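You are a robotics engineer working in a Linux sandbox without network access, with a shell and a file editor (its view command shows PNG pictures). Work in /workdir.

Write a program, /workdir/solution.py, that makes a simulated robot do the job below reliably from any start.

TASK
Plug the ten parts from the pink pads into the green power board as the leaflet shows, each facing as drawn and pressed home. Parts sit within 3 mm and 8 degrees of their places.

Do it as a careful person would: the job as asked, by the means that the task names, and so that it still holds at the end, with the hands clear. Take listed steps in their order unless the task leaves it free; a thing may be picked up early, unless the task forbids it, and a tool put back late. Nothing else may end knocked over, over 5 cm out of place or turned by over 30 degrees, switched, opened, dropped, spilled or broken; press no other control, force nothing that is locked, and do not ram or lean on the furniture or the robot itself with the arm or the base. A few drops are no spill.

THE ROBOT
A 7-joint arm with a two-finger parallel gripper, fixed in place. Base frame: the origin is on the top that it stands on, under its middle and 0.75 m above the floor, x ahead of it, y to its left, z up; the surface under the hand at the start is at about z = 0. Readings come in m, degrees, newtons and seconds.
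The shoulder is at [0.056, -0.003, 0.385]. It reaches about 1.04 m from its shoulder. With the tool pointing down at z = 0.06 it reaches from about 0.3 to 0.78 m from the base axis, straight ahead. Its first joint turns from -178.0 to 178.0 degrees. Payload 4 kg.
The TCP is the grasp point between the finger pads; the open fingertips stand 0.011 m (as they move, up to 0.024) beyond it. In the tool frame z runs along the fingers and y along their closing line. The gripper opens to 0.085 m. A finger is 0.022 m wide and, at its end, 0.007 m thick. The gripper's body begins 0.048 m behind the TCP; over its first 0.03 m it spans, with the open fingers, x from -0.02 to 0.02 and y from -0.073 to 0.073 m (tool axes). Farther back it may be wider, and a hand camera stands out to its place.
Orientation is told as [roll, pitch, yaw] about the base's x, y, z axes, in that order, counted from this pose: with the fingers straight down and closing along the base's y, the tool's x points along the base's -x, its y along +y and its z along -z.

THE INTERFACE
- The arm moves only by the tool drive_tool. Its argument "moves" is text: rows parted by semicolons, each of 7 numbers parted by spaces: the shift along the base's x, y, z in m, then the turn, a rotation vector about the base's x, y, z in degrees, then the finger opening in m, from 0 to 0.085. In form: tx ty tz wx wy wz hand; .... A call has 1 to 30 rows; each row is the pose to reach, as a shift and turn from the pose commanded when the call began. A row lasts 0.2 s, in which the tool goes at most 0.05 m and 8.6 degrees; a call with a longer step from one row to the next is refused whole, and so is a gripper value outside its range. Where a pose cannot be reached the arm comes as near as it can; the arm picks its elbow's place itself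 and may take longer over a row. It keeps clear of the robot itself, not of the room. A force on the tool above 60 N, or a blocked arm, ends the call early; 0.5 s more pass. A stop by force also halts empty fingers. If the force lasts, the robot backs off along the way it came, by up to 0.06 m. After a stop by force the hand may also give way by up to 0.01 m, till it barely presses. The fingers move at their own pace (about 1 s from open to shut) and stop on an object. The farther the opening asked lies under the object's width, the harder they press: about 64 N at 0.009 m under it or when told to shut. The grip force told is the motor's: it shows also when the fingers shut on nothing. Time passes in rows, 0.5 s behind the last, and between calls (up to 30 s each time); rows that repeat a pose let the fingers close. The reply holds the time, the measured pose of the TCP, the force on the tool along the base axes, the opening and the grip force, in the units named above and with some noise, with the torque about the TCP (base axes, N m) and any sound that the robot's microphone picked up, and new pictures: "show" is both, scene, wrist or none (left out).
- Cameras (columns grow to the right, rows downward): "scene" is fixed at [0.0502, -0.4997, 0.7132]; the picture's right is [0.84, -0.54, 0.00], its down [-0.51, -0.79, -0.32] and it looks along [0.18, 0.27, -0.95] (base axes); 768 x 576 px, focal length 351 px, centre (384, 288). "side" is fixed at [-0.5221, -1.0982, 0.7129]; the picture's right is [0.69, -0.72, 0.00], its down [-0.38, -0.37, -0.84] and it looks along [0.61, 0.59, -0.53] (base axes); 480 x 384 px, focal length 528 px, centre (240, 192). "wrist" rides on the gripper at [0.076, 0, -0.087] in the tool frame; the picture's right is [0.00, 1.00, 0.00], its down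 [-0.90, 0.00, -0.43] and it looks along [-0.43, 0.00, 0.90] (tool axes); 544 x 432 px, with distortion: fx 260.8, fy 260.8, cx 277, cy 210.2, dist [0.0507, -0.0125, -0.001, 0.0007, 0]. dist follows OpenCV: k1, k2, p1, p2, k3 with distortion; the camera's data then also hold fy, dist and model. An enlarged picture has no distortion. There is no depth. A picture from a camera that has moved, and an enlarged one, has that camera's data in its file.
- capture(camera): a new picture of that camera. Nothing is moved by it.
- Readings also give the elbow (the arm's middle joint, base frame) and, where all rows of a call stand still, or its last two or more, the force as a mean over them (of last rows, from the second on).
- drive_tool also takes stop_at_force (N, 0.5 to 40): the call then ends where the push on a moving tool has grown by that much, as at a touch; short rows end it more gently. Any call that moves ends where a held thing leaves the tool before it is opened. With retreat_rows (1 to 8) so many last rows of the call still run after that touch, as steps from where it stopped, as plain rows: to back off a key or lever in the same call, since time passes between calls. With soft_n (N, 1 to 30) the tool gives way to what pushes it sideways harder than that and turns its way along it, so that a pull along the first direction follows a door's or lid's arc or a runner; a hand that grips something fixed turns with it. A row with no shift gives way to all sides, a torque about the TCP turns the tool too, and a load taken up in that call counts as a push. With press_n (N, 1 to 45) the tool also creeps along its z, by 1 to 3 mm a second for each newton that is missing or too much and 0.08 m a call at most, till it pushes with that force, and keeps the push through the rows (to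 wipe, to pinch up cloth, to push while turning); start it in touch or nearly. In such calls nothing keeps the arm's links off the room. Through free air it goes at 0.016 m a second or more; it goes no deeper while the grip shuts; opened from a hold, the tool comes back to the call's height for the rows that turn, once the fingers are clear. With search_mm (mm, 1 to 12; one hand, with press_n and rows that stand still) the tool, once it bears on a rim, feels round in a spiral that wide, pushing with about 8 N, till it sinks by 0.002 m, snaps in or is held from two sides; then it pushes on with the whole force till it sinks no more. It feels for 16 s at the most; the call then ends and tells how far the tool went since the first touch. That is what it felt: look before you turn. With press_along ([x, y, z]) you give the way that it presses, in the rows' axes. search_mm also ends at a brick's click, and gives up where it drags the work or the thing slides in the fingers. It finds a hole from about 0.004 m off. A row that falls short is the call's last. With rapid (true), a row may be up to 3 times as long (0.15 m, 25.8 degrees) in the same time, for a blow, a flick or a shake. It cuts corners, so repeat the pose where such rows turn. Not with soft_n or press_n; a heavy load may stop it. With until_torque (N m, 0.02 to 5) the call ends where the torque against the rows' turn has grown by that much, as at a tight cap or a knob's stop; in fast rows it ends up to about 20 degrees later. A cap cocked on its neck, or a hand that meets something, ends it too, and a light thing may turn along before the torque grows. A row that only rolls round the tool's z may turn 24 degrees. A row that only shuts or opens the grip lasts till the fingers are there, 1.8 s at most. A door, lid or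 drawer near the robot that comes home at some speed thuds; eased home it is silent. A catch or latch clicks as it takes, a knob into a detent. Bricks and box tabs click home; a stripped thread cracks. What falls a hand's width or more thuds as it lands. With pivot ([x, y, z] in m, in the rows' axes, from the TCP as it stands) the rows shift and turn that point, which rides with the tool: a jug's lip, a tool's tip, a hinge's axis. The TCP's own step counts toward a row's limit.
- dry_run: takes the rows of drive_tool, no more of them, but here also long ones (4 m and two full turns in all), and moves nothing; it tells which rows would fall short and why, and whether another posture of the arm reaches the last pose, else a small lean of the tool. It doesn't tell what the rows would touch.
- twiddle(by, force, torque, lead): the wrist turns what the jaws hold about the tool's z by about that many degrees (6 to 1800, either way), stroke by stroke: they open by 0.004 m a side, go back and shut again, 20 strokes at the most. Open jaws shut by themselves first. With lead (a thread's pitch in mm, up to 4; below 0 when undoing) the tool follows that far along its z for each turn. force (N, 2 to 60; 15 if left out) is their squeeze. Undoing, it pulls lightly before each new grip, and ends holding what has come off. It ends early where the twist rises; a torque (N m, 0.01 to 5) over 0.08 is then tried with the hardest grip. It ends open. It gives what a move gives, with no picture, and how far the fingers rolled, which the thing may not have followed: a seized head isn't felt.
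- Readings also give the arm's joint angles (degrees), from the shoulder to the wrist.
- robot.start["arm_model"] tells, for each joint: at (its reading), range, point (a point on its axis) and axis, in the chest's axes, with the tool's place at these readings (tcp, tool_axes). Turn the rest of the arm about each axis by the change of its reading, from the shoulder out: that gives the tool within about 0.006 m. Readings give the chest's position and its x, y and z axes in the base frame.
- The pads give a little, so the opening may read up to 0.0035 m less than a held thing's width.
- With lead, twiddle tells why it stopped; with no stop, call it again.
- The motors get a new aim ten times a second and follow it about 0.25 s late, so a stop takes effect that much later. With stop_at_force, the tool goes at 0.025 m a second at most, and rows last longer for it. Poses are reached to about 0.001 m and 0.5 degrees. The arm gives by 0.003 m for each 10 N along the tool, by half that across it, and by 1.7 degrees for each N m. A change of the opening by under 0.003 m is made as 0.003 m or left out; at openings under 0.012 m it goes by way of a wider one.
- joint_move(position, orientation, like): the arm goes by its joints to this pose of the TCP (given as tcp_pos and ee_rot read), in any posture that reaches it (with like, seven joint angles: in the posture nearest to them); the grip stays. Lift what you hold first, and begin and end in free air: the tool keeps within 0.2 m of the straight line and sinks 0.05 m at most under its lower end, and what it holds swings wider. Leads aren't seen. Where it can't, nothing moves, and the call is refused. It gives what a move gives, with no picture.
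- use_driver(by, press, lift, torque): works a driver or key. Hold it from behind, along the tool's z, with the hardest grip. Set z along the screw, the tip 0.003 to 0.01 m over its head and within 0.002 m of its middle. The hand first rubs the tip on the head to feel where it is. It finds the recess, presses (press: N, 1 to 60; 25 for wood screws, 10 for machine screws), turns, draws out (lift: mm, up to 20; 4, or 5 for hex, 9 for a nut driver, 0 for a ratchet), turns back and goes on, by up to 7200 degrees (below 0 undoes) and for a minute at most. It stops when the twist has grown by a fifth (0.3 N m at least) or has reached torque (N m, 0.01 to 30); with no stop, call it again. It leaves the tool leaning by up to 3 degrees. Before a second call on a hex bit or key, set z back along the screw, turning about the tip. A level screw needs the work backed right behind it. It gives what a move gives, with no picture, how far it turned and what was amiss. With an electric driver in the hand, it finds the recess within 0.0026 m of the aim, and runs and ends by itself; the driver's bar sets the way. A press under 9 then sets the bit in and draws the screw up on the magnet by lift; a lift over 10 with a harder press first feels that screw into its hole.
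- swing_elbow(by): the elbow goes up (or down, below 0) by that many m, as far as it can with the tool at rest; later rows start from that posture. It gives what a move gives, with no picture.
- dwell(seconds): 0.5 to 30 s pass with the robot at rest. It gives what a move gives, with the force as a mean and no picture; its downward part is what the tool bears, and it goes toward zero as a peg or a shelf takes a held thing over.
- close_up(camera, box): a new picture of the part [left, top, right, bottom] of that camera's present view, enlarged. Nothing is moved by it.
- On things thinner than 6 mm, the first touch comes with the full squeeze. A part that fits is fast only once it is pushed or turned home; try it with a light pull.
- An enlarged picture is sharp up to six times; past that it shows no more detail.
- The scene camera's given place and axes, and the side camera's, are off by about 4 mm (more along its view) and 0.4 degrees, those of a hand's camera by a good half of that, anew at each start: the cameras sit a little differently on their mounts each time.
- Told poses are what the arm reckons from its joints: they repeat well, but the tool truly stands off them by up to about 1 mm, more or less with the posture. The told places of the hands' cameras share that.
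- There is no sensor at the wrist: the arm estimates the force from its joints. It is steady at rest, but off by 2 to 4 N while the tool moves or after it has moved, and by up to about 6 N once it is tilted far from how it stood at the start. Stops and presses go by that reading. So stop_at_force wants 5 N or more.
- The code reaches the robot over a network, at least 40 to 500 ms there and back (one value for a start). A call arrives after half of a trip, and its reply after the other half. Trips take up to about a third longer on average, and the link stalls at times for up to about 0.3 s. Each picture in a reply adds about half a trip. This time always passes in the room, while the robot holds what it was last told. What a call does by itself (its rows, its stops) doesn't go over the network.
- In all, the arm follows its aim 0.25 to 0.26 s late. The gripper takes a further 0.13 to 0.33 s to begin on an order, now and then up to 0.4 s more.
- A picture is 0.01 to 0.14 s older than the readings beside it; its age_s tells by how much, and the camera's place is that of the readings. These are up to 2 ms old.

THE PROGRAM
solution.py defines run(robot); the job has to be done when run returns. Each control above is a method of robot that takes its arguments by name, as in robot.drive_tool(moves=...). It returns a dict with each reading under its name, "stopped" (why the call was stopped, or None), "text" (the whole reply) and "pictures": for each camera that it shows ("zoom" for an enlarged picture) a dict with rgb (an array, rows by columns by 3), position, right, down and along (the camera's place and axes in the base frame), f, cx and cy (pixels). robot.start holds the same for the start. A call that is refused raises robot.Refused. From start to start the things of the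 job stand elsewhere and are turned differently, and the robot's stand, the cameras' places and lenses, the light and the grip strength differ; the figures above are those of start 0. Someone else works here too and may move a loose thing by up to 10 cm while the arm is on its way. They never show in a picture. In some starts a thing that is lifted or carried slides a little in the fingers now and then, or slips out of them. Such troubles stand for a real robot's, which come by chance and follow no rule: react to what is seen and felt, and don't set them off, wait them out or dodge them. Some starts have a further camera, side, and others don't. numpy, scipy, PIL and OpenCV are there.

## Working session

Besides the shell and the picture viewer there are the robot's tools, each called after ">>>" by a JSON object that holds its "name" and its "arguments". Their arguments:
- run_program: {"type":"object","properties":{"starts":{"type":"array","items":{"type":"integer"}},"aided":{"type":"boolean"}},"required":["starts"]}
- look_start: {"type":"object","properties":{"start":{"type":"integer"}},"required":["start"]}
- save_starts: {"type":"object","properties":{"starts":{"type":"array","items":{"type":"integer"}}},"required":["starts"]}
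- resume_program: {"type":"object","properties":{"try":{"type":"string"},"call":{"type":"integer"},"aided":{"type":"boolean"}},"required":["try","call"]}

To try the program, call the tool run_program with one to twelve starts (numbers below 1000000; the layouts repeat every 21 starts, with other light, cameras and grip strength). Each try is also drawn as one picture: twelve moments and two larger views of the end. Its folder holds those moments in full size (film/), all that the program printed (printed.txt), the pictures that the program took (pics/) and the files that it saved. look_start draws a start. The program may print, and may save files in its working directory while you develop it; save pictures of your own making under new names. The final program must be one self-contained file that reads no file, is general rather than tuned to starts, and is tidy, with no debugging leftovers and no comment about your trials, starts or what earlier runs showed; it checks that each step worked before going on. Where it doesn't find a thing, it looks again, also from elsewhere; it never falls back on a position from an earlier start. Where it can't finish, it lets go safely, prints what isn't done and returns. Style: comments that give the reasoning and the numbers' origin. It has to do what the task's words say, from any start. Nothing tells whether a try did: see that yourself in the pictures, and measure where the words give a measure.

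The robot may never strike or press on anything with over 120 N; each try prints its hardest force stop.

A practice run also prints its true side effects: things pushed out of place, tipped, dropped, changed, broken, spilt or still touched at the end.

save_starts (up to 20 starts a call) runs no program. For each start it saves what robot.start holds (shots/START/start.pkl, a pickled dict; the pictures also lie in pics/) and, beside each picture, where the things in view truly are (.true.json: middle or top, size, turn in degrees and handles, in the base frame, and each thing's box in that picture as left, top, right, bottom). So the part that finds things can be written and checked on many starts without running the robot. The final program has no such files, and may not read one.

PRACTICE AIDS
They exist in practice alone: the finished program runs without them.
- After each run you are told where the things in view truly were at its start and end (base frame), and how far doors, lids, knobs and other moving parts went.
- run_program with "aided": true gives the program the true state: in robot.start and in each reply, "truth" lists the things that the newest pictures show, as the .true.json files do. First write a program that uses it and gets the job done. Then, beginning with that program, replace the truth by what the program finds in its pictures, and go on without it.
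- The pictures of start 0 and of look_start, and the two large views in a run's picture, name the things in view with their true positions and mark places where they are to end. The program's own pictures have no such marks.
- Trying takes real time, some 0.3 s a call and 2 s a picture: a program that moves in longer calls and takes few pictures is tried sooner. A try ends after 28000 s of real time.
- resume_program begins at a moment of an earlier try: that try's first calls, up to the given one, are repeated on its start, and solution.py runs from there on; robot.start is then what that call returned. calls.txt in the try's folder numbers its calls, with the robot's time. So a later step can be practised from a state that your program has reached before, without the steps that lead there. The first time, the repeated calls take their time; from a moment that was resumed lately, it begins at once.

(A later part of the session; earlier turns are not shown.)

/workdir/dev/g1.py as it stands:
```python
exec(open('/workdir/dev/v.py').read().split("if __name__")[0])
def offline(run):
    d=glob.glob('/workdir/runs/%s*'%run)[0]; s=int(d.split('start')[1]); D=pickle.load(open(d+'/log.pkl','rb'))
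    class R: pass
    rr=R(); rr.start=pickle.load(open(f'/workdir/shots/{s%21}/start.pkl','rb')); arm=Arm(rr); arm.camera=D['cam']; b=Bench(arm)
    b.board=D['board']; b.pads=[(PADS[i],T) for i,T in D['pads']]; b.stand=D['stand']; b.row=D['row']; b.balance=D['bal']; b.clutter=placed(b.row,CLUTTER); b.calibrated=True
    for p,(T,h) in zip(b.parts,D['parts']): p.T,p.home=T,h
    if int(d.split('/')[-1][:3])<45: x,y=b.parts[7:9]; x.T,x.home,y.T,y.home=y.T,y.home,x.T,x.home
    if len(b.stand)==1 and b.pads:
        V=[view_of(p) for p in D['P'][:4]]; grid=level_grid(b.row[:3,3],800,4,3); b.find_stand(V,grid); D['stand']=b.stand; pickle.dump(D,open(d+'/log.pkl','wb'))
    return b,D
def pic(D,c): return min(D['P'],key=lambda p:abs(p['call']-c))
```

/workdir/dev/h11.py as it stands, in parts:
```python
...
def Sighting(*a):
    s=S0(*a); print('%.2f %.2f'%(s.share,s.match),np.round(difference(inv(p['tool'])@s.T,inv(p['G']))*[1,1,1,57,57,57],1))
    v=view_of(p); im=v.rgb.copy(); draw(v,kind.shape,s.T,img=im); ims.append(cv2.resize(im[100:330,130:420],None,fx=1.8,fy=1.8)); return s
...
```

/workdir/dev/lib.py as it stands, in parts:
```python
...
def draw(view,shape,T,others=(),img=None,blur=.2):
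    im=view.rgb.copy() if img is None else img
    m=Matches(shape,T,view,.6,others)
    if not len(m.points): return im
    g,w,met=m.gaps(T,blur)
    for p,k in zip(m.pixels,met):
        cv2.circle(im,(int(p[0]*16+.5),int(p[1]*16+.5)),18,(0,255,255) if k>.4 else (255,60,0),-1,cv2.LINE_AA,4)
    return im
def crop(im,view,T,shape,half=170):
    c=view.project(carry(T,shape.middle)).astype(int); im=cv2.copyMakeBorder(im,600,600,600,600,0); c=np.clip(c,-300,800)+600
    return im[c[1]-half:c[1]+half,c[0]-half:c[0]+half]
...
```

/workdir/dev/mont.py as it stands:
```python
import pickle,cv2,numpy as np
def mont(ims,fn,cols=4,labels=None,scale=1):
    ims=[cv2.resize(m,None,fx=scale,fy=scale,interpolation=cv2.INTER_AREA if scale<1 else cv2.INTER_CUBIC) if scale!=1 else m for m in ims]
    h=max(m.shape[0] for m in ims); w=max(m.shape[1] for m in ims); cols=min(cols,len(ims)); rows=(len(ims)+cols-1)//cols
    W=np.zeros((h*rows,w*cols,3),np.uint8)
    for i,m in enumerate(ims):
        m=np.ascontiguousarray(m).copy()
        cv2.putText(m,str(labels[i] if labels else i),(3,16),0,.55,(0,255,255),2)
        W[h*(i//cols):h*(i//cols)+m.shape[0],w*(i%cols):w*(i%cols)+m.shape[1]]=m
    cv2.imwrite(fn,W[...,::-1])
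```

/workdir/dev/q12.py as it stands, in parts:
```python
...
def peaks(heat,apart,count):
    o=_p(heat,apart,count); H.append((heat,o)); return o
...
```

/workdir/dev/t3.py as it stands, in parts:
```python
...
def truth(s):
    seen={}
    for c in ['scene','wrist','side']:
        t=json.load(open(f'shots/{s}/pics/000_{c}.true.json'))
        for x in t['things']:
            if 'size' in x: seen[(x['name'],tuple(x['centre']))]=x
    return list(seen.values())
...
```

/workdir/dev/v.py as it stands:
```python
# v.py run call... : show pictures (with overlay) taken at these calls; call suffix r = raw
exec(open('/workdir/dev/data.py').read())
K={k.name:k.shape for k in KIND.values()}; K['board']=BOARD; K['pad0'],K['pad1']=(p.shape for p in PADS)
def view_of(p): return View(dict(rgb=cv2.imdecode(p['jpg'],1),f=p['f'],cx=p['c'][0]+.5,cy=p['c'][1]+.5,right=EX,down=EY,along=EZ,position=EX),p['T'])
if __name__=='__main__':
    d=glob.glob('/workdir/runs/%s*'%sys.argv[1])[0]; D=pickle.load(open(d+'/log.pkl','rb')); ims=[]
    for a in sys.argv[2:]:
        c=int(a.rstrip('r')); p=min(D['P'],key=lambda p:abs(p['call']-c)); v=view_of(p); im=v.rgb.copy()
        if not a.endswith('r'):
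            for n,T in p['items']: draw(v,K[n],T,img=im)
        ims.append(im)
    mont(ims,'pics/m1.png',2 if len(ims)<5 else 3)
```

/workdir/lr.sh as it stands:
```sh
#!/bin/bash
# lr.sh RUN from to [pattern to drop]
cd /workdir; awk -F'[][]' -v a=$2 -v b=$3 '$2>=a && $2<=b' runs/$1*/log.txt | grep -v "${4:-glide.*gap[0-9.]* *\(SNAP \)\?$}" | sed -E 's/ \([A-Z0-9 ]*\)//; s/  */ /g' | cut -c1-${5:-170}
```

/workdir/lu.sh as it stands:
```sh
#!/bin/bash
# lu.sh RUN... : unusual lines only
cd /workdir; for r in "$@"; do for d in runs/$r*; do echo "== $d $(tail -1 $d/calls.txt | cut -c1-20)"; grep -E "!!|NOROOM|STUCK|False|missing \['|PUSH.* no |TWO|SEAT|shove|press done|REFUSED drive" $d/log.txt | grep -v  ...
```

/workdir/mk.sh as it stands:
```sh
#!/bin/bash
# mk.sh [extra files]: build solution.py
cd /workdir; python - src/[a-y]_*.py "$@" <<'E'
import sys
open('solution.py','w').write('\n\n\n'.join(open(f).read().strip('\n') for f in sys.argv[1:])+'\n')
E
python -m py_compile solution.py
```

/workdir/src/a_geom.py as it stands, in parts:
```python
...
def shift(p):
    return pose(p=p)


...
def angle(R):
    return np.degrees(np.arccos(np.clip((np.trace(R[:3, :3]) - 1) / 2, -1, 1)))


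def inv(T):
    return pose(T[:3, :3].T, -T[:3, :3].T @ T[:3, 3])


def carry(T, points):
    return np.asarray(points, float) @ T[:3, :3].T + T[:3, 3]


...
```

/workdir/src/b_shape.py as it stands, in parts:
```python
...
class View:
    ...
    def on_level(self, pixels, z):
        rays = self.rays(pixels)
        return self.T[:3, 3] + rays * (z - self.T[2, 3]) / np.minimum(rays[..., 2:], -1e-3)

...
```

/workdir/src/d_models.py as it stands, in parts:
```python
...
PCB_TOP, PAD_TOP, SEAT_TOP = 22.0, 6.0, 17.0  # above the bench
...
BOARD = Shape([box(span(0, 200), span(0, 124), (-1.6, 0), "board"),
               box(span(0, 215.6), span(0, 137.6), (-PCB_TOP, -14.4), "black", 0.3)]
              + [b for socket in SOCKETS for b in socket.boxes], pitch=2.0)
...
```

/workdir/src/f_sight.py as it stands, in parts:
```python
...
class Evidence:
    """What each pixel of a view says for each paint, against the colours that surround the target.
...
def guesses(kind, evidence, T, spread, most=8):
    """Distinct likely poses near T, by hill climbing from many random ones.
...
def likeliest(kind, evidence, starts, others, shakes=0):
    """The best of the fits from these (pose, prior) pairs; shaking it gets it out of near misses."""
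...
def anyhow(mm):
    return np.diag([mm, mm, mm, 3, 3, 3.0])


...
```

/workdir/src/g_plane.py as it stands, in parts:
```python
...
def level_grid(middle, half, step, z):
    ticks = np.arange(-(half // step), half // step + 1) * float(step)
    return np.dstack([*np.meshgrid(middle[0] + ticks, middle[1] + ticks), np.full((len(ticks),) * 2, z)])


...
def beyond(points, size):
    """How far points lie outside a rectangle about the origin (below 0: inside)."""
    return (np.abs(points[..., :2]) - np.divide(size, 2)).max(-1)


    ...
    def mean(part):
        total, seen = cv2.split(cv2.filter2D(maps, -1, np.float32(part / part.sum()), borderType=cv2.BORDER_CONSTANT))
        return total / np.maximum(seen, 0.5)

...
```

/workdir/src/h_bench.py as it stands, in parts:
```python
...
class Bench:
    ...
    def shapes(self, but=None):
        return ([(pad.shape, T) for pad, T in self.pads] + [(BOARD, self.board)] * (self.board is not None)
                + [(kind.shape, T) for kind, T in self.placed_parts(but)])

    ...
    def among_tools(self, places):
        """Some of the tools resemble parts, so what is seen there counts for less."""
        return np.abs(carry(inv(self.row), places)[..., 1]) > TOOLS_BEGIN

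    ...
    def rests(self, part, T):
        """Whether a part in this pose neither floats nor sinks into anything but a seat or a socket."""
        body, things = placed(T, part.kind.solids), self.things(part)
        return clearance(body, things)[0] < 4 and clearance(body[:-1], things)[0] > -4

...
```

```bash
cd /workdir && cat src/b_shape.py
```

```text
# ----------------------------------------------------------------------------
# Shapes made of coloured boxes, and fitting their edges to pictures
# ----------------------------------------------------------------------------

def box(x, y, z, colour, radius=0.0):
    """A box from its three spans; a span of no length makes it a print on a face."""
    return np.array([x[0], y[0], z[0]], float), np.array([x[1], y[1], z[1]], float), colour, radius


def span(middle, length):
    return middle - length / 2, middle + length / 2


def entry(lo, hi, origin, rays):
    """For each ray and box, how many ray lengths from the origin it enters (inf: never)."""
    scale = (1 / np.where(np.abs(rays) < 1e-9, 1e-9, rays)).astype(np.float32)
    near, far = np.float32(0), np.float32(np.inf)
    for k in range(3):
        a = np.float32(lo[:, k] - origin[k]) * scale[..., k, None]
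        b = np.float32(hi[:, k] - origin[k]) * scale[..., k, None]
        near, far = np.maximum(near, np.minimum(a, b)), np.minimum(far, np.maximum(a, b))
    return np.where(near <= far, near, np.inf)


class Shape:
    def __init__(self, boxes, pitch=1.0):
        self.boxes = boxes
        self.lo, self.hi = (np.array([b[i] for b in boxes]) for i in (0, 1))
        self.solid = (self.hi - self.lo).min(1) > 0
        self.size = self.hi.max(0) - self.lo.min(0)
        self.middle = (self.hi.max(0) + self.lo.min(0)) / 2
        self.solids = solids(*np.dstack([self.lo, self.hi])[self.solid])
        self.corners = np.array([c for lo, hi in zip(self.lo[self.solid], self.hi[self.solid])
                                 for c in itertools.product(*zip(lo, hi))])
        rows = []
        for index, (lo, hi, colour, radius) in enumerate(boxes):
            for k, i, j in ((0, 1, 2), (1, 2, 0), (2, 0, 1)):
                count = int((hi[k] - lo[k]) / pitch + 0.27) * (colour != "text")  # lettering has no outline
                sides = [(-1, 1) if hi[a] > lo[a] else (0,) for a in (i, j)]
                for si, sj in itertools.product(*sides):
                    n1, n2 = np.eye(3)[i] * si, np.eye(3)[j] * sj
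                    core = (lo + hi) / 2 + (n1 + n2) * ((hi - lo) / 2 - radius)
                    for t in (np.arange(count) + 0.5) / max(count, 1) - 0.5:
                        rows.append(np.r_[core + np.eye(3)[k] * t * (hi[k] - lo[k] - 2 * radius),
                                          np.eye(3)[k], n1, n2, radius, index])
        rows = np.array(rows)
        self.core, self.way, self.n1, self.n2 = (rows[:, a:a + 3] for a in (0, 3, 6, 9))
        self.radius, self.owner = rows[:, 12:13], rows[:, 13].astype(int)
        # Prints are known to be lighter (+1) or darker (-1) than what surrounds them.
        light = np.array([1 if b[2] in ("white", "yellow") else -1 for b in boxes])
        self.tone = (light * ~self.solid)[self.owner]

    def hides(self, eye, points, owner=None):
        """Which points lie behind one of the boxes (other than their own) for that eye."""
        rays = points - eye
        first = entry(self.lo[self.solid] + 0.03, self.hi[self.solid] - 0.03, eye, rays)
        if owner is not None:
            first[owner[:, None] == np.flatnonzero(self.solid)] = np.inf
        return first.min(1) < 1 - 0.05 / np.linalg.norm(rays, axis=1)

    def hit(self, eye, rays):
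        """The first box along each ray, and how far it is (inf: none). Prints lie on top of their face."""
        far = entry(self.lo, self.hi, eye, rays)
        return (far * (1 - 1e-4 * ~self.solid)).argmin(-1), far.min(-1)

    def aspects(self):
        """For 400 directions of view: 90 points spread over what shows, their boxes, and the area."""
        z = np.linspace(-0.9975, 0.9975, 400)
        spiral = np.arange(400) * np.pi * (3 - np.sqrt(5))
        ways = np.c_[np.sqrt(1 - z * z) * np.cos(spiral), np.sqrt(1 - z * z) * np.sin(spiral), z]
        scatter = (np.arange(500)[:, None] * [0.7548777, 0.5698403]) % 1  # fills a square evenly
        points, boxes, areas = [], [], []
        for way in ways:
            across = unit(np.cross(way, EZ))
            plane = np.array([across, np.cross(way, across)])
            flat = (self.corners - self.middle) @ plane.T
            eye = self.middle + 1000 * way
            rays = self.middle + (flat.min(0) + scatter * np.ptp(flat, axis=0)) @ plane - eye
            first, far = self.hit(eye, rays)
            shown = np.flatnonzero(np.isfinite(far))
            some = np.resize(shown, 90)
            points.append(eye + rays[some] * far[some, None] - self.middle)
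            boxes.append(first[some])
            areas.append(np.ptp(flat, axis=0).prod() * len(shown) / len(rays))
        return np.float32(ways), np.float32(points), np.array(boxes), np.array(areas)

    def edges(self, eye):
        """Points on all edges as they appear from the eye, and which of them show."""
        sight = eye - self.core
        f1, f2 = (sight * self.n1).sum(1) > 0, (sight * self.n2).sum(1) > 0
        # A rounded edge appears at its crest between two seen faces, else where the sight grazes it.
        crest = unit(self.n1 + self.n2)
        graze = unit(np.cross(self.way, sight))
        graze *= np.sign((graze * crest).sum(1, keepdims=True))
        points = self.core + self.radius * np.where((f1 & f2)[:, None], crest, graze)
        shown = f1 | f2 | ~self.solid[self.owner]
        shown[shown] = ~self.hides(eye, points[shown], self.owner[shown])
        return points, shown


class View:
    """One picture, undistorted, with its camera's pose T (right, down, along)."""

    def __init__(self, picture, T=None):
        self.rgb, self.f = np.ascontiguousarray(picture["rgb"], np.uint8), picture["f"]
        self.centre = np.array([picture["cx"], picture["cy"]]) - 0.5
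        if picture.get("dist") is not None:
            K = np.array([[self.f, 0, self.centre[0]], [0, self.f, self.centre[1]], [0, 0, 1]])
            self.rgb = cv2.undistort(self.rgb, K, np.array(picture["dist"], float))
        axes = np.array([picture[k] for k in ("right", "down", "along")], float).T
        self.T = pose(squared_up(axes), 1000 * np.array(picture["position"], float)) if T is None else T
        self.size = np.array(self.rgb.shape[1::-1])
        # Colour gradients as a tensor, relative to the brightness so that shaded edges count too.
        soft = cv2.GaussianBlur(self.rgb.astype(np.float32), (0, 0), 1.0)
        level = cv2.GaussianBlur(soft.mean(2), (0, 0), 2.0)[..., None] + 40
        gx, gy = (cv2.Sobel(soft, cv2.CV_32F, a, 1 - a, scale=1 / 8) / level for a in (1, 0))
        self.tensor = np.dstack([(gx * gx).sum(2), (gx * gy).sum(2), (gy * gy).sum(2)])
        self.slope = np.dstack([gx.sum(2), gy.sum(2)])

    def project(self, points):
        c = carry(inv(self.T), points)
        return self.f * c[..., :2] / np.maximum(c[..., 2:], 1) + self.centre

    def rays(self, pixels):
        flat = (np.asarray(pixels, float) - self.centre) / self.f
        return np.concatenate([flat, np.ones_like(flat[..., :1])], -1) @ self.T[:3, :3].T

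    def on_level(self, pixels, z):
        rays = self.rays(pixels)
        return self.T[:3, 3] + rays * (z - self.T[2, 3]) / np.minimum(rays[..., 2:], -1e-3)

    def inside(self, pixels, border=0):
        return ((pixels >= border) & (pixels <= self.size - 1 - border)).all(-1)


def sample(image, pixels):
    return cv2.remap(image, np.float32(pixels), None, cv2.INTER_LINEAR)


class Matches:
    """For each visible edge point of a shape, the picture's four best edges along its normal."""

    def __init__(self, shape, T, view, reach, others=()):
        eye = view.T[:3, 3]
        points, shown = shape.edges(carry(inv(T), eye))
        world = carry(T, points)
        shown &= view.inside(view.project(world), 4)
        for other, where in others:
            back = inv(where)
            shown[shown] = ~other.hides(carry(back, eye), carry(back, world[shown]))
        self.view, self.index = view, np.flatnonzero(shown)
        self.points, world = points[shown], world[shown]
        self.pixels = view.project(world)
        self.grain = np.maximum(carry(inv(view.T), world)[:, 2], 1) / view.f  # mm per pixel
        along = view.project(world + shape.way[shown] @ T[:3, :3].T) - self.pixels
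        # Foreshortened edges crowd their points; weigh them by their length in the picture.
        self.length = np.minimum(np.linalg.norm(along, axis=1) * self.grain, 1)
        along = unit(along)
        self.normal = along[:, ::-1] * [1, -1]
        self.offset = self.strength = np.zeros((0, 4))
        if not len(world):
            return
        most = int(np.clip(reach / np.median(self.grain), 4, 40))
        steps = np.arange(-most - 1, most + 2)
        line = self.pixels[:, None] + steps[:, None] * self.normal[:, None]
        J = sum(sample(view.tensor, line + s * along[:, None]) for s in (-2, 0, 2)) / 3
        nx, ny = self.normal[:, :1], self.normal[:, 1:]
        across = J[..., 0] * nx * nx + 2 * J[..., 1] * nx * ny + J[..., 2] * ny * ny
        # Edges that run more than about 25 degrees off the expected way cancel out here.
        value = np.sqrt(np.maximum(across - 4 * (J[..., 0] + J[..., 2] - across), 0))
        outward = view.project(world + 0.1 * (shape.n1 + shape.n2)[shown] @ T[:3, :3].T) - self.pixels
        rise = self.normal * (-shape.tone[shown] * (outward * self.normal).sum(1))[:, None]
        value *= (sample(view.slope, line) * rise[:, None]).sum(2) >= 0
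        a, b, c = value[:, :-2], value[:, 1:-1], value[:, 2:]
        peak = np.where((b > a) & (b >= c), b, 0)
        place = steps[1:-1] + np.clip((c - a) / (2 * np.maximum(2 * b - a - c, 1e-9)), -0.5, 0.5)
        strength = peak ** 2 / (peak ** 2 + 0.025 ** 2)  # camera grain stays under 0.01
        best = np.argsort(-strength * (1 - 0.5 * np.abs(place) / most), axis=1)[:, :4]
        self.offset = np.take_along_axis(place, best, 1)
        self.strength = np.take_along_axis(strength, best, 1)

    def gaps(self, T, blur):
        """Gap (mm) from each point to its likely edge, its weight, and how well an edge is met."""
        moved = ((self.view.project(carry(T, self.points)) - self.pixels) * self.normal).sum(1)
        gap = (self.offset - moved[:, None]) * self.grain[:, None]
        blur = np.maximum(blur, 0.8 * self.grain)[:, None]
        near = self.strength * np.exp(-0.5 * (gap / blur) ** 2)
        total = near.sum(1)
        return ((near * gap).sum(1) / (total + 1e-9), self.length * total / (total + 0.25),
                near.max(1, initial=0))

    def slopes(self, T):
        """How each point moves along its normal (mm) as T is nudged."""
        arm = self.points @ T[:3, :3].T
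        c = carry(inv(self.view.T), arm + T[:3, 3])
        pull = np.c_[self.normal, -(self.normal * c[:, :2]).sum(1) / c[:, 2]] @ self.view.T[:3, :3].T
        return np.c_[pull, np.cross(arm, pull)]


def fit(shape, T, views, reaches=(2.5, 1.2, 0.6), prior=None, others=()):
    """Pull a shape's pose onto the edges in the views, searching within each reach (mm) in turn.

    prior is a pose and its 6 x 6 inverse covariance. Returns the pose and the share of the visible
    edges that were met.
    """
    # The tool stands off its told pose differently in each posture, so each of several views may slip.
    slips, give = np.zeros((len(views), 3)), 0.3 if len(views) > 1 else 0.01
    stiffness = np.diag([0.3] * 3 + [30] * 3 + [give ** -2] * slips.size)  # the first six only damp
    for reach in reaches:
        found = [Matches(shape, shift(slip) @ T, view, reach, others) for view, slip in zip(views, slips)]
        for blur in reach * np.array([0.5, 0.4, 0.3, 0.25, 0.2]):
            H, g = stiffness.copy(), np.r_[np.zeros(6), -slips.ravel() / give ** 2]
            for m, slip, own in zip(found, slips, np.eye(len(views))):
                gap, weight, _ = m.gaps(shift(slip) @ T, blur)
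                J = m.slopes(T)
                J = np.c_[J, np.kron(own, J[:, :3])]
                # Neighbouring points err alike, so each counts as if it were good to 0.3 mm only.
                H += J.T * weight @ J / 0.3 ** 2
                g += J.T @ (weight * gap) / 0.3 ** 2
            if prior is not None:
                H[:6, :6] += prior[1]
                g[:6] += prior[1] @ difference(prior[0], T)
            step = np.linalg.solve(H, g)
            T, slips = nudged(T, step[:6]), slips + step[6:].reshape(-1, 3)
    met = sum((m.gaps(shift(slip) @ T, 0.2)[2] * m.length).sum() for m, slip in zip(found, slips))
    return T, met / (sum(m.length.sum() for m in found) + 5)
```

```bash
cd /workdir && python dev/v.py 052_start302 348r 350r 356r 359r 373r 375r 380r 378r 385r; grep -n "driver" runs/052_start302/log.txt | sed -n '18,60p' | grep -v "spot missing" | cut -c1-160; cat runs/052_start302/printed.txt | cut -c1-200
```

```text
179:[418] inspect driver (DRIVE B) False -0.55/0.26 [8.6,-202.6,32.5]
181:[423] inspect driver (DRIVE B) False -0.79/0.15 [13.6,-203.5,24.2]
183:[429] inspect driver (DRIVE B) False -0.77/0.13 [12.7,-203.3,24.2]
191:[477] inspect driver (DRIVE B) False -0.71/0.09 [204.4,-327.5,-0.8]
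475:[1013]   shows_home driver (DRIVE A) True 0.52 [0.2,-0.3,0.2,-0.8,-1.7,-1.0]
486:[1051] inspect driver (DRIVE B) True 0.41/0.75 [6.6,-440.9,32.9]
488:[1051] PLAN NOROOM driver (DRIVE B) [6.6,-440.9,32.9] 3s
492:[1082] inspect driver (DRIVE B) True 0.34/0.74 [6.7,-440.8,32.7]
494:[1082] PLAN NOROOM driver (DRIVE B) [6.7,-440.8,32.7] 2s
498:[1098]   shows_home driver (DRIVE A) True 0.53 [0.3,-0.5,0.3,-1.1,-1.5,-1.0]
505:[1104] inspect driver (DRIVE B) True 0.37/0.73 [6.7,-440.8,32.6]
507:[1104] PLAN NOROOM driver (DRIVE B) [6.7,-440.8,32.6] 2s
511:[1135] inspect driver (DRIVE B) True 0.43/0.73 [6.4,-441.0,32.7]
513:[1135] PLAN NOROOM driver (DRIVE B) [6.4,-441.0,32.7] 2s
517:[1151]   shows_home driver (DRIVE A) True 0.51 [0.1,-0.6,0.3,-1.3,-1.0,-1.0]
the part slipped out of the fingers; looking again
the part slipped out of the fingers; looking again
the driver (DRIVE B) is nowhere in sight; looking again
the driver (DRIVE B) is nowhere in sight
the fingers find no room at the driver (DRIVE B); looking again
the fingers find no room at the driver (DRIVE B)
the fingers find no room at the driver (DRIVE B); looking again
the fingers find no room at the driver (DRIVE B)
Not plugged in: driver (DRIVE B)
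[1, 1, 1, 0, 1, 1, 1, 1, 1, 1] 3155 s real
```

View /workdir/pics/m1.png

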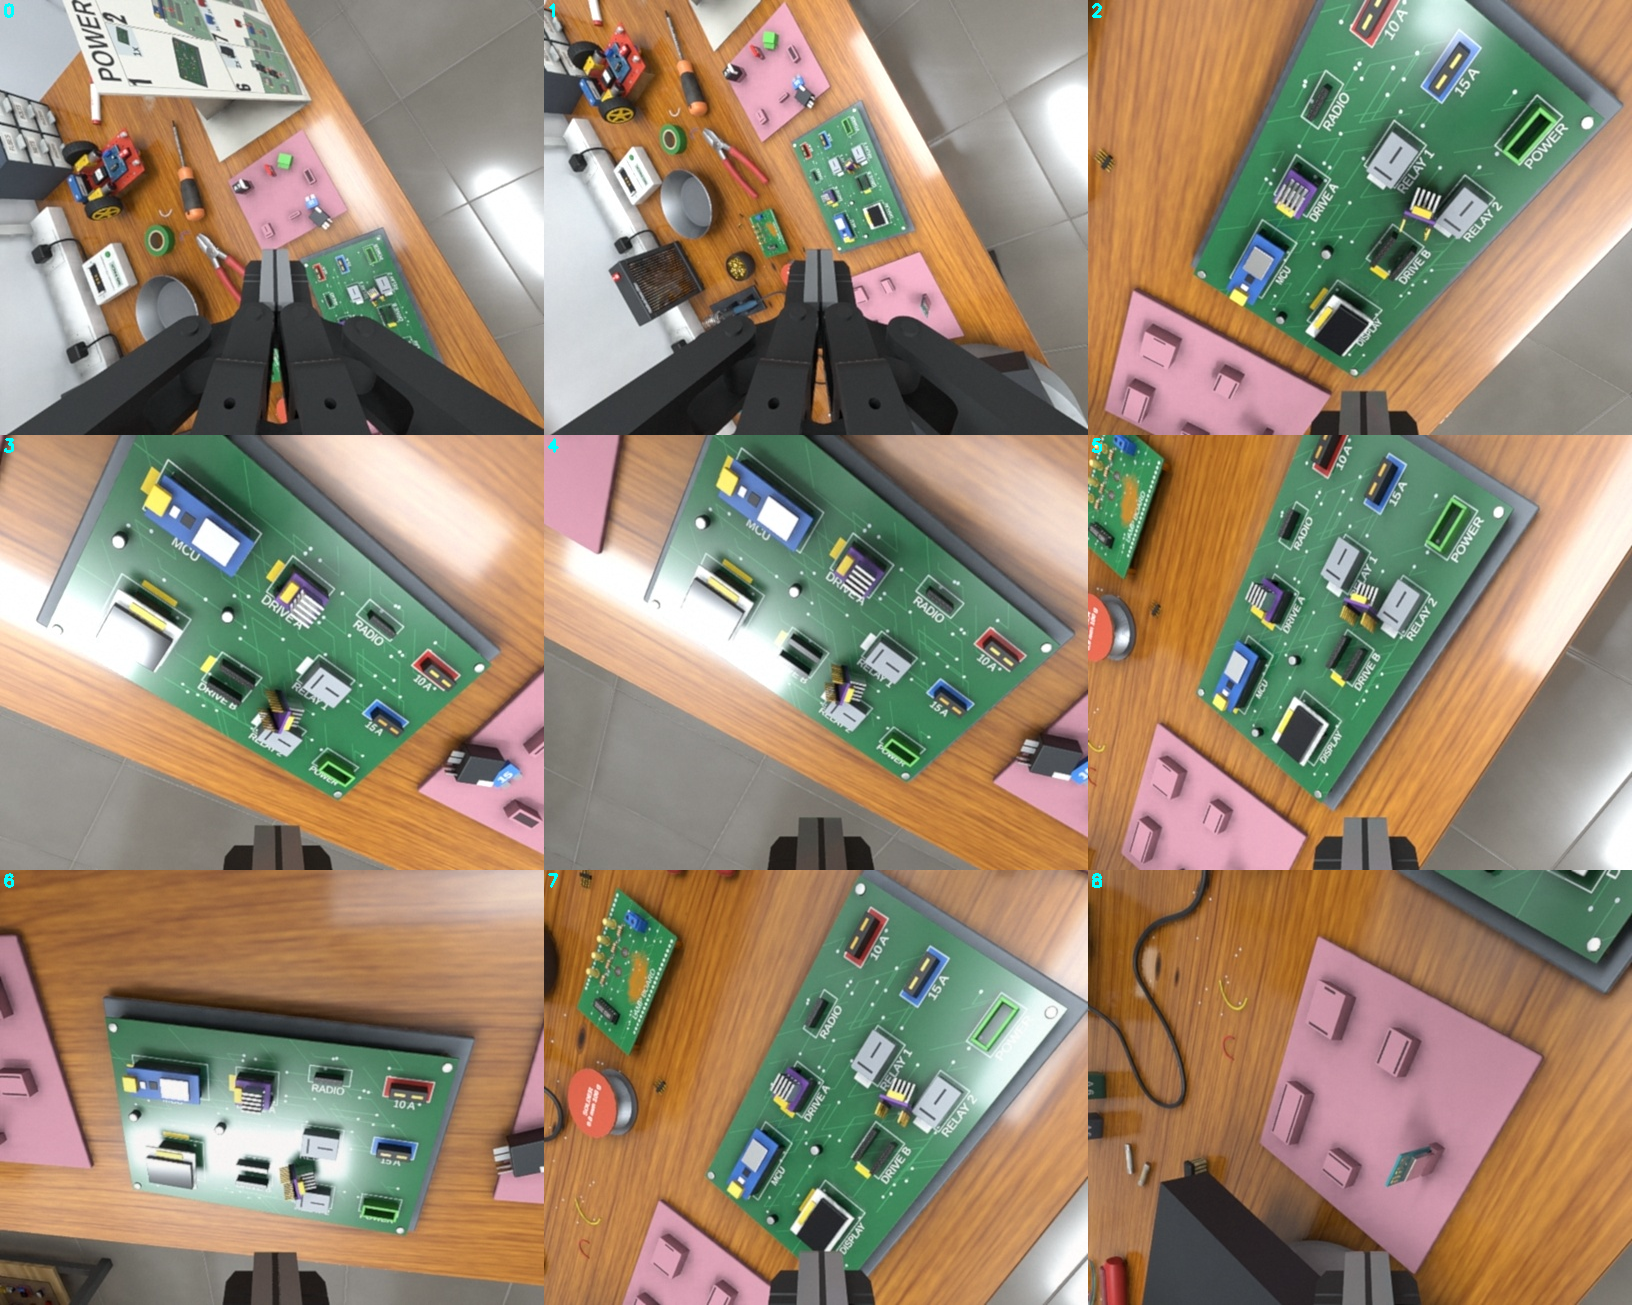

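```bash
cd /workdir && ./mk.sh && cat dev/lib.py | head -30; cat > dev/s20.py <<'E'
exec(open('/workdir/dev/g1.py').read())
b,D=offline('052_start302')
P=b.parts[3]; truth=P.T if P.T is not None else [v['items'][0][1] for v in D['P'] if v['tag']=='insp' and v['items'][0][0]=='driver'][-1]
print(truth.round(2)); 
for i,p in enumerate(b.parts):
    p.home=i<3; p.T=None if i>=3 else p.T
    if i>3: p.T=shift((5000,0,0))
P.last=truth[:3,3]
mid=carry(truth,P.kind.shape.middle)
for calls in ((373,375),(378,380),(460,463),(466,468)):
    V=[view_of(pic(D,c)) for c in calls]
    middles=[view.on_level(view.size / 2, 13) for view in V]
    grid = level_grid(np.mean(middles, axis=0), 200 + np.ptp(middles, axis=0).max() / 2, 2, 13)
    grid[beyond(carry(inv(b.board), grid), BOARD.size[:2]) < 0, 2] = PCB_TOP + 9
    ev=[Evidence(view, b.balance, middle, 0, b.shapes()) for view, middle in zip(V, middles)]
    kind=P.kind
    heat = sum(e.heat(kind, grid) for e in ev) * np.where(b.among_tools(grid), 0.5, 1)
    print(calls,[( (grid[c]-mid).round().tolist(),round(float(heat[c]),3)) for c in peaks(heat, kind.radius * 0.6, 5)])
    s=Sighting(kind,ev,truth,b.shapes()); print('  truth',round(s.share,2),round(s.match,2),round(s.right),round(s.area),b.rests(P,s.T))
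    place=min((grid[c] for c in peaks(heat, kind.radius * 0.6, 5)),key=lambda p:np.linalg.norm(p-mid))
    st=[(T, None) for T in guesses(kind, ev, shift(place - kind.shape.middle), anyhow(7), 4)]
    for T,_ in st:
        s=Sighting(kind,ev,T,b.shapes()); print('   ',round(s.share,2),round(s.match,2),round(s.right),round(s.area),b.rests(P,s.T),round(angle(inv(truth)@s.T)),np.linalg.norm(carry(s.T,kind.shape.middle)-mid).round())
E
python dev/s20.py
```

```text
import pickle,glob,json,sys,os,time
for _f in sorted(glob.glob('/workdir/src/[a-y]_*.py')): exec(compile(open(_f).read(),_f,'exec'))
exec(open('/workdir/dev/mont.py').read())
np.set_printoptions(precision=2,suppress=True,linewidth=170)
def draw(view,shape,T,others=(),img=None,blur=.2):
    im=view.rgb.copy() if img is None else img
    m=Matches(shape,T,view,.6,others)
    if not len(m.points): return im
    g,w,met=m.gaps(T,blur)
    for p,k in zip(m.pixels,met):
        cv2.circle(im,(int(p[0]*16+.5),int(p[1]*16+.5)),18,(0,255,255) if k>.4 else (255,60,0),-1,cv2.LINE_AA,4)
    return im
def crop(im,view,T,shape,half=170):
    c=view.project(carry(T,shape.middle)).astype(int); im=cv2.copyMakeBorder(im,600,600,600,600,0); c=np.clip(c,-300,800)+600
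    return im[c[1]-half:c[1]+half,c[0]-half:c[0]+half]
def calibrate(make,P,groups,free,reaches=(1.5,1,.6,.5,.4),pri=.02,verbose=True,pitch=1.):
    """groups: list of dict(T=object pose, views=[View], others=..). Each view gets own small pose offset."""
    P=dict(P)
    for reach in reaches:
        S=Shape(make(P),pitch); dS=[]
        for k in free:
            for e in (1e-3,-1e-3):
                Q=dict(P); Q[k]+=e; s=Shape(make(Q),pitch)
                if len(s.core)==len(S.core): break
            dS.append((s,e))
        n=len(free); nv=sum(len(g['views']) for g in groups); N=n+6*len(groups)+6*nv
        ms=[];iv=0
        for gi,g in enumerate(groups):
            g.setdefault('d',[np.zeros(6) for v in g['views']])
            for vi,v in enumerate(g['views']):
[[   0.06    0.98   -0.21    6.43]
 [   0.23   -0.21   -0.95 -441.04]
 [  -0.97    0.01   -0.24   32.79]
 [   0.      0.      0.      1.  ]]
(373, 375) [([-1.0, 1.0, -1.0], 0.076), ([7.0, -161.0, -19.0], 0.02), ([17.0, 3.0, -1.0], 0.011), ([-19.0, 3.0, -1.0], 0.009), ([67.0, 65.0, -1.0], 0.006)]
  truth 0.15 -0.19 -88 449 True
    0.21 0.33 123 355 True 32 7.0
    0.24 0.15 54 331 True 40 8.0
    0.22 0.17 54 296 True 72 11.0
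    0.2 0.24 75 290 True 156 8.0
(378, 380) [([-5.0, 2.0, -1.0], 0.078), ([-23.0, 4.0, -1.0], 0.019), ([13.0, -0.0, -1.0], 0.013), ([67.0, 78.0, -1.0], 0.006), ([29.0, -134.0, -19.0], 0.004)]
  truth 0.13 -0.13 -60 426 True
    0.0 0.0 0 0 False 93 27.0
    0.26 -0.18 -5 10 False 21 29.0
    0.15 0.0 1 139 False 63 18.0
    0.0 0.02 0 0 False 132 29.0
(460, 463) [([26.0, 233.0, -19.0], 0.008), ([6.0, 285.0, -19.0], 0.004), ([28.0, 251.0, -19.0], 0.001), ([-210.0, 45.0, -19.0], 0.0), ([-190.0, 45.0, -19.0], 0.0)]
  truth 0.0 0.0 0 0 True
    0.0 0.0 0 0 False 108 197.0
    0.0 0.0 0 0 False 110 195.0
    0.0 0.0 0 0 True 156 196.0
    0.0 0.0 0 0 True 163 195.0
(466, 468) [([-4.0, 3.0, -1.0], 0.111), ([-22.0, 5.0, -1.0], 0.018), ([24.0, -157.0, -19.0], 0.017), ([14.0, 1.0, -1.0], 0.017), ([62.0, 35.0, -1.0], 0.012)]
  truth 0.34 -0.02 -8 461 True
    0.16 0.64 124 173 False 168 22.0
    0.08 0.51 123 220 True 156 25.0
    0.08 0.5 127 235 False 151 22.0
    0.17 0.61 136 205 False 178 25.0
```

```bash
cd /workdir && cat > dev/s21.py <<'E'
exec(open('/workdir/dev/s20.py').read().split("for calls")[0])
ims=[]
for calls in ((373,375),(378,380),(466,468)):
    V=[view_of(pic(D,c)) for c in calls]
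    middles=[view.on_level(view.size / 2, 13) for view in V]
    ev=[Evidence(view, b.balance, middle, 0, b.shapes()) for view, middle in zip(V, middles)]
    kind=P.kind
    st=guesses(kind, ev, shift(mid - kind.shape.middle), anyhow(4), 8)
    f=likeliest(kind,ev,[(T,None) for T in st],b.shapes(),24)
    print(calls,round(f.share,2),round(f.match,2),round(f.right),(carry(f.T,kind.shape.middle)-mid).round(),[round(e.grain,2) for e in ev])
    for v,e in zip(V,ev):
        raw=crop(v.rgb,v,truth,kind.shape,45); im=crop(draw(v,kind.shape,f.T),v,truth,kind.shape,45)
        ims+= [cv2.resize(x,(360,360),interpolation=cv2.INTER_CUBIC) for x in (raw,im)]
mont(ims,'pics/m1.png',4)
E
python dev/s21.py
```

```text
[[   0.06    0.98   -0.21    6.43]
 [   0.23   -0.21   -0.95 -441.04]
 [  -0.97    0.01   -0.24   32.79]
 [   0.      0.      0.      1.  ]]
(373, 375) 0.22 0.3 115 [-6. -1.  2.] [np.float64(0.61), np.float64(0.61)]
(378, 380) 0.27 0.32 106 [-8. -1.  3.] [np.float64(0.61), np.float64(0.61)]
(466, 468) 0.23 0.33 175 [-4.  1. -0.] [np.float64(0.61), np.float64(0.61)]
```

View /workdir/pics/m1.png

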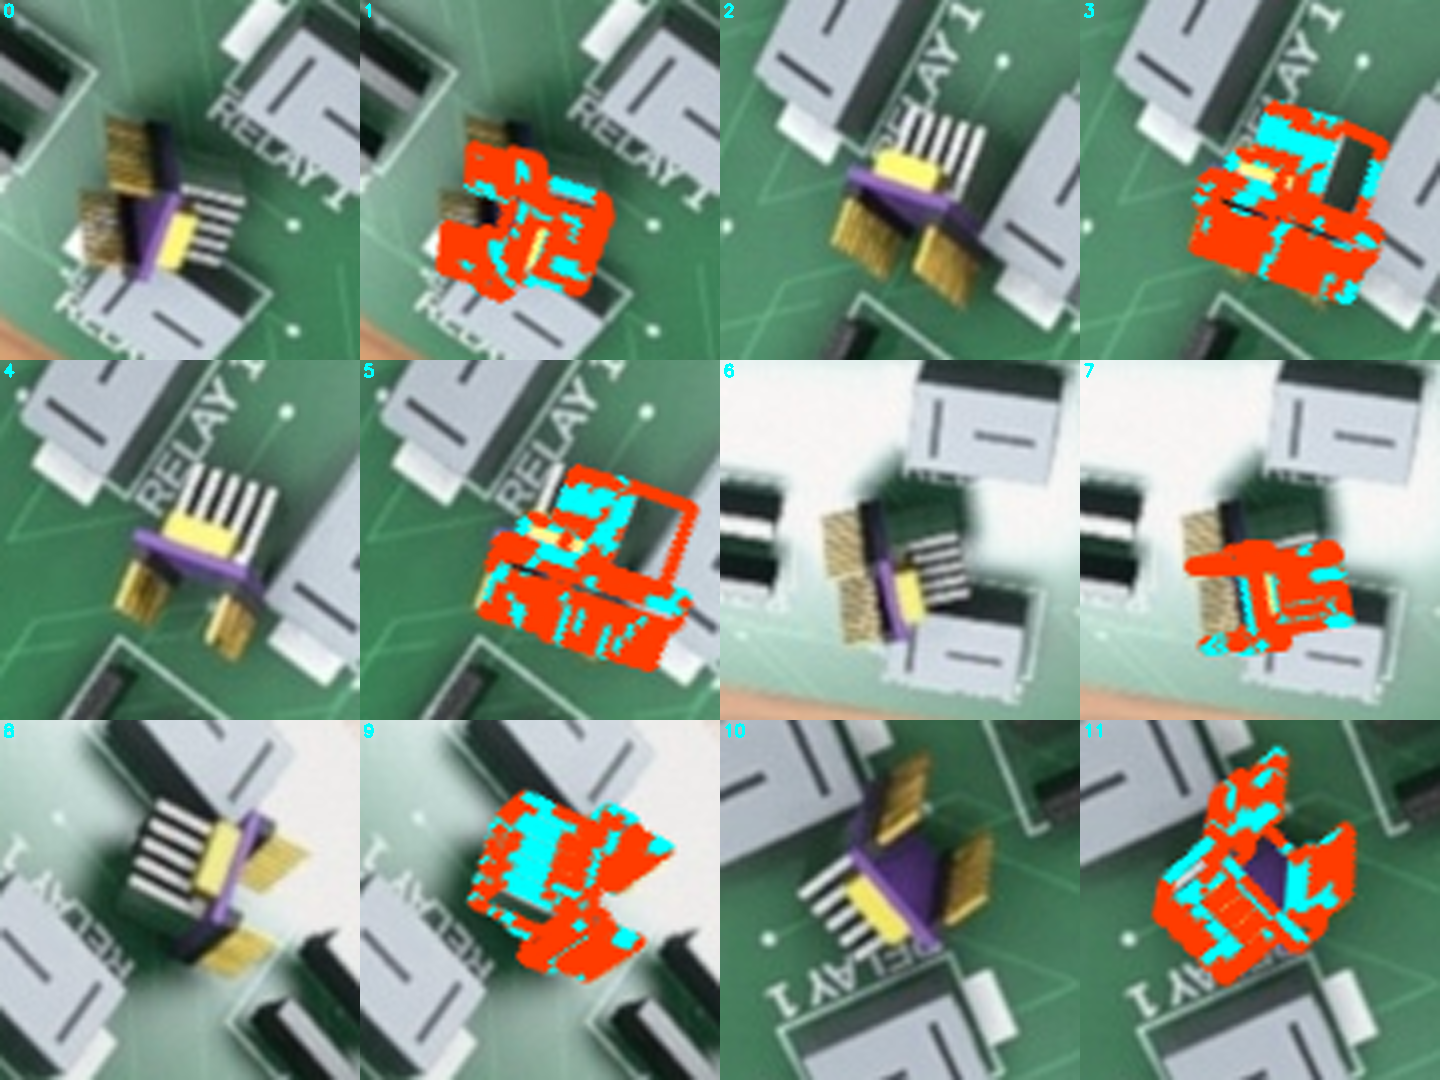

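```bash
cd /workdir && ./lu.sh 052_start295 052_start296; ./lr.sh 052_start295 95 150 | cut -c1-260; grep -n -i "force" runs/052_start296/calls.txt | grep -v stop_at | head; grep -n "STOP" runs/052_start296/log.txt | cut -c1-400
```

```text
== runs/052_start295 938 1666.5 s close_u
[138] !! insert Mishap the display has slid too far in the fingers
[193] !! pick Mishap the display is not where it was
[327] PLAN driver at [213.9,-186.4,14.4] tilt101 TWO>101 57s w11.0 bite6.0 ax0 lean 9/9 camup
[405] inspect radio False -0.27/0.39 [300.8,-188.2,30.5]
[488] PUSH radio (-0.0,-0.0)5.3@0 2.9@0 0.4@0 -0.0@4 -0.0@11 -0.0@14 -0.0@21 [1/0.1] 0.1@25 [1/0.1] 0.1@32 [1/
[514] PUSH radio (-0.2,-0.2)5.4@0 2.5@1 0.1@0 -0.4@4 -0.5@10 -0.5@16 -0.4@19 -0.4@26 [1/-0.4] -0.4@30 [1/-0.4]
[540] PLAN relay at [576.8,-376.6,11.0] tilt91 TWO>90 33s w32.0 bite6.1 ax2 lean 12/4 camup
[714] PUSH red fuse (0.1,0.2)6.0@0 5.6@4 5.5@9 5.6@15 5.4@19 5.4@23 [1/5.5] 5.3@29 [1/5.4] 5.4@34 [1/5.4] 5.1@
[748] PLAN blue fuse at [413.6,-368.5,1.9] tilt86 TWO>86 9s w19.1 bite3.6 ax0 lean 1/1 camdn
[777] PLAN blue fuse at [508.4,-410.1,7.9] tilt86 SEAT 9s w19.1 bite2.7 ax0 lean 46/40 camup
[867] PLAN terminal plug at [469.6,-529.5,9.3] tilt90 TWO>90 18s w22.0 bite5.4 ax2 lean 12/5 camup
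== runs/052_start296 700 1337.0 s close_u
[34] spot missing ['terminal plug']
[175] PUSH driver (0.5,0.1)6.1@2 5.4@5 5.0@10 5.0@17 5.0@22 [0/5.1] 5.0@29 [0/5.0] 4.8@33 [0/4.8] 3.4@36 [5/4.
[351] PLAN relay at [36.9,-572.3,14.4] tilt102 TWO>90 46s w32.0 bite6.0 ax2 lean 12/9 camdn
[456] PUSH red fuse 6.1@15 6.6@1 no 15
[467] PUSH red fuse 6.1@15 6.4@1 no 15
[484] PUSH red fuse 5.9@15 6.6@3 no 15
[512] PLAN blue fuse at [108.3,-575.6,7.9] tilt86 TWO>86 33s w19.1 bite3.6 ax0 lean 1/1 camdn
[538] PLAN blue fuse at [111.8,-646.8,7.9] tilt86 SEAT 26s w19.1 bite2.7 ax0 lean 46/40 camup
[95] board [0.0,0.0,0.0] 0.52
[96] held [0.0,1.0,0.1] [0.1,0.1,-0.1] 0.77 grip 45.2 66N
[98] board [-0.1,-0.1,-0.4] 0.51
[99] held [0.0,1.0,0.1] [0.1,-0.1,-0.1] 0.72 grip 45.2 66N
[109] PUSH controller (0.3,-0.3)6.3@2 5.0@5 4.1@9 3.1@12 (0.5,-0.3)0.5@13 (0.5,-0.4)0.4@1 SNAP
[110] grip 51.7 -> 52.1 0N F [0.1,-0.2,1.3]
[112] insert done
[113] board [0.0,-0.2,0.3] 0.54
[114] shows_home controller True 0.74 [0.0,-0.2,0.0,-0.2,0.2,-0.1]
[118] inspect display True 0.60/0.78 [287.6,-119.0,10.9]
[119] pad 0.62 [-0.8,-0.5,-0.5]
[119] PLAN display at [287.6,-119.0,10.9] tilt40 dir 1s w28.0 bite6.1 ax1 lean 21/20 camup tip [-1.4,0.0,-0.7]
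[120] grip 34.0 -> 33.8 0N F [1.1,-0.5,2.2]
[126] grip 0.0 -> 28.1 68N F [-0.5,-0.2,2.6]
[127] held [0.2,0.9,-0.1] [0.1,0.6,-0.1] 0.74 grip 28.1 68N
[129] draw_out done
[129] pick done
[130] held [0.3,0.9,-0.1] [0.2,0.5,-0.1] 0.72 grip 28.1 69N
[134] board [-0.6,1.5,0.4] 0.63
[135] held [0.2,0.9,-0.2] [0.0,-0.2,-0.0] 0.71 grip 28.1 69N
[137] board [-0.3,0.1,-0.3] 0.60
[138] held [0.2,0.9,-0.2] [0.1,-0.2,-0.1] 0.72 grip 28.1 69N
[138] !! insert Mishap the display has slid too far in the fingers
[142] held [0.2,0.9,-0.2] [-0.0,-0.1,-0.2] 0.73 grip 28.1 69N
[149] glide z33.6 aim29.2 xy [0.3,-0.2] F [1.0,-1.0,2.0] gap28.1 SNAP stopped in r
[150] grip 34.0 -> 34.6 0N F [0.7,-0.9,1.6]
80:[191]   PUSH driver (DRIVE A) (0.5,0.1)6.4@3 5.4@7 5.1@10 4.4@18 4.2@22 [0/4.2] 2.5@23 [0/2.5] (0.1,0.0)-0.2@2STOP SNAP
```

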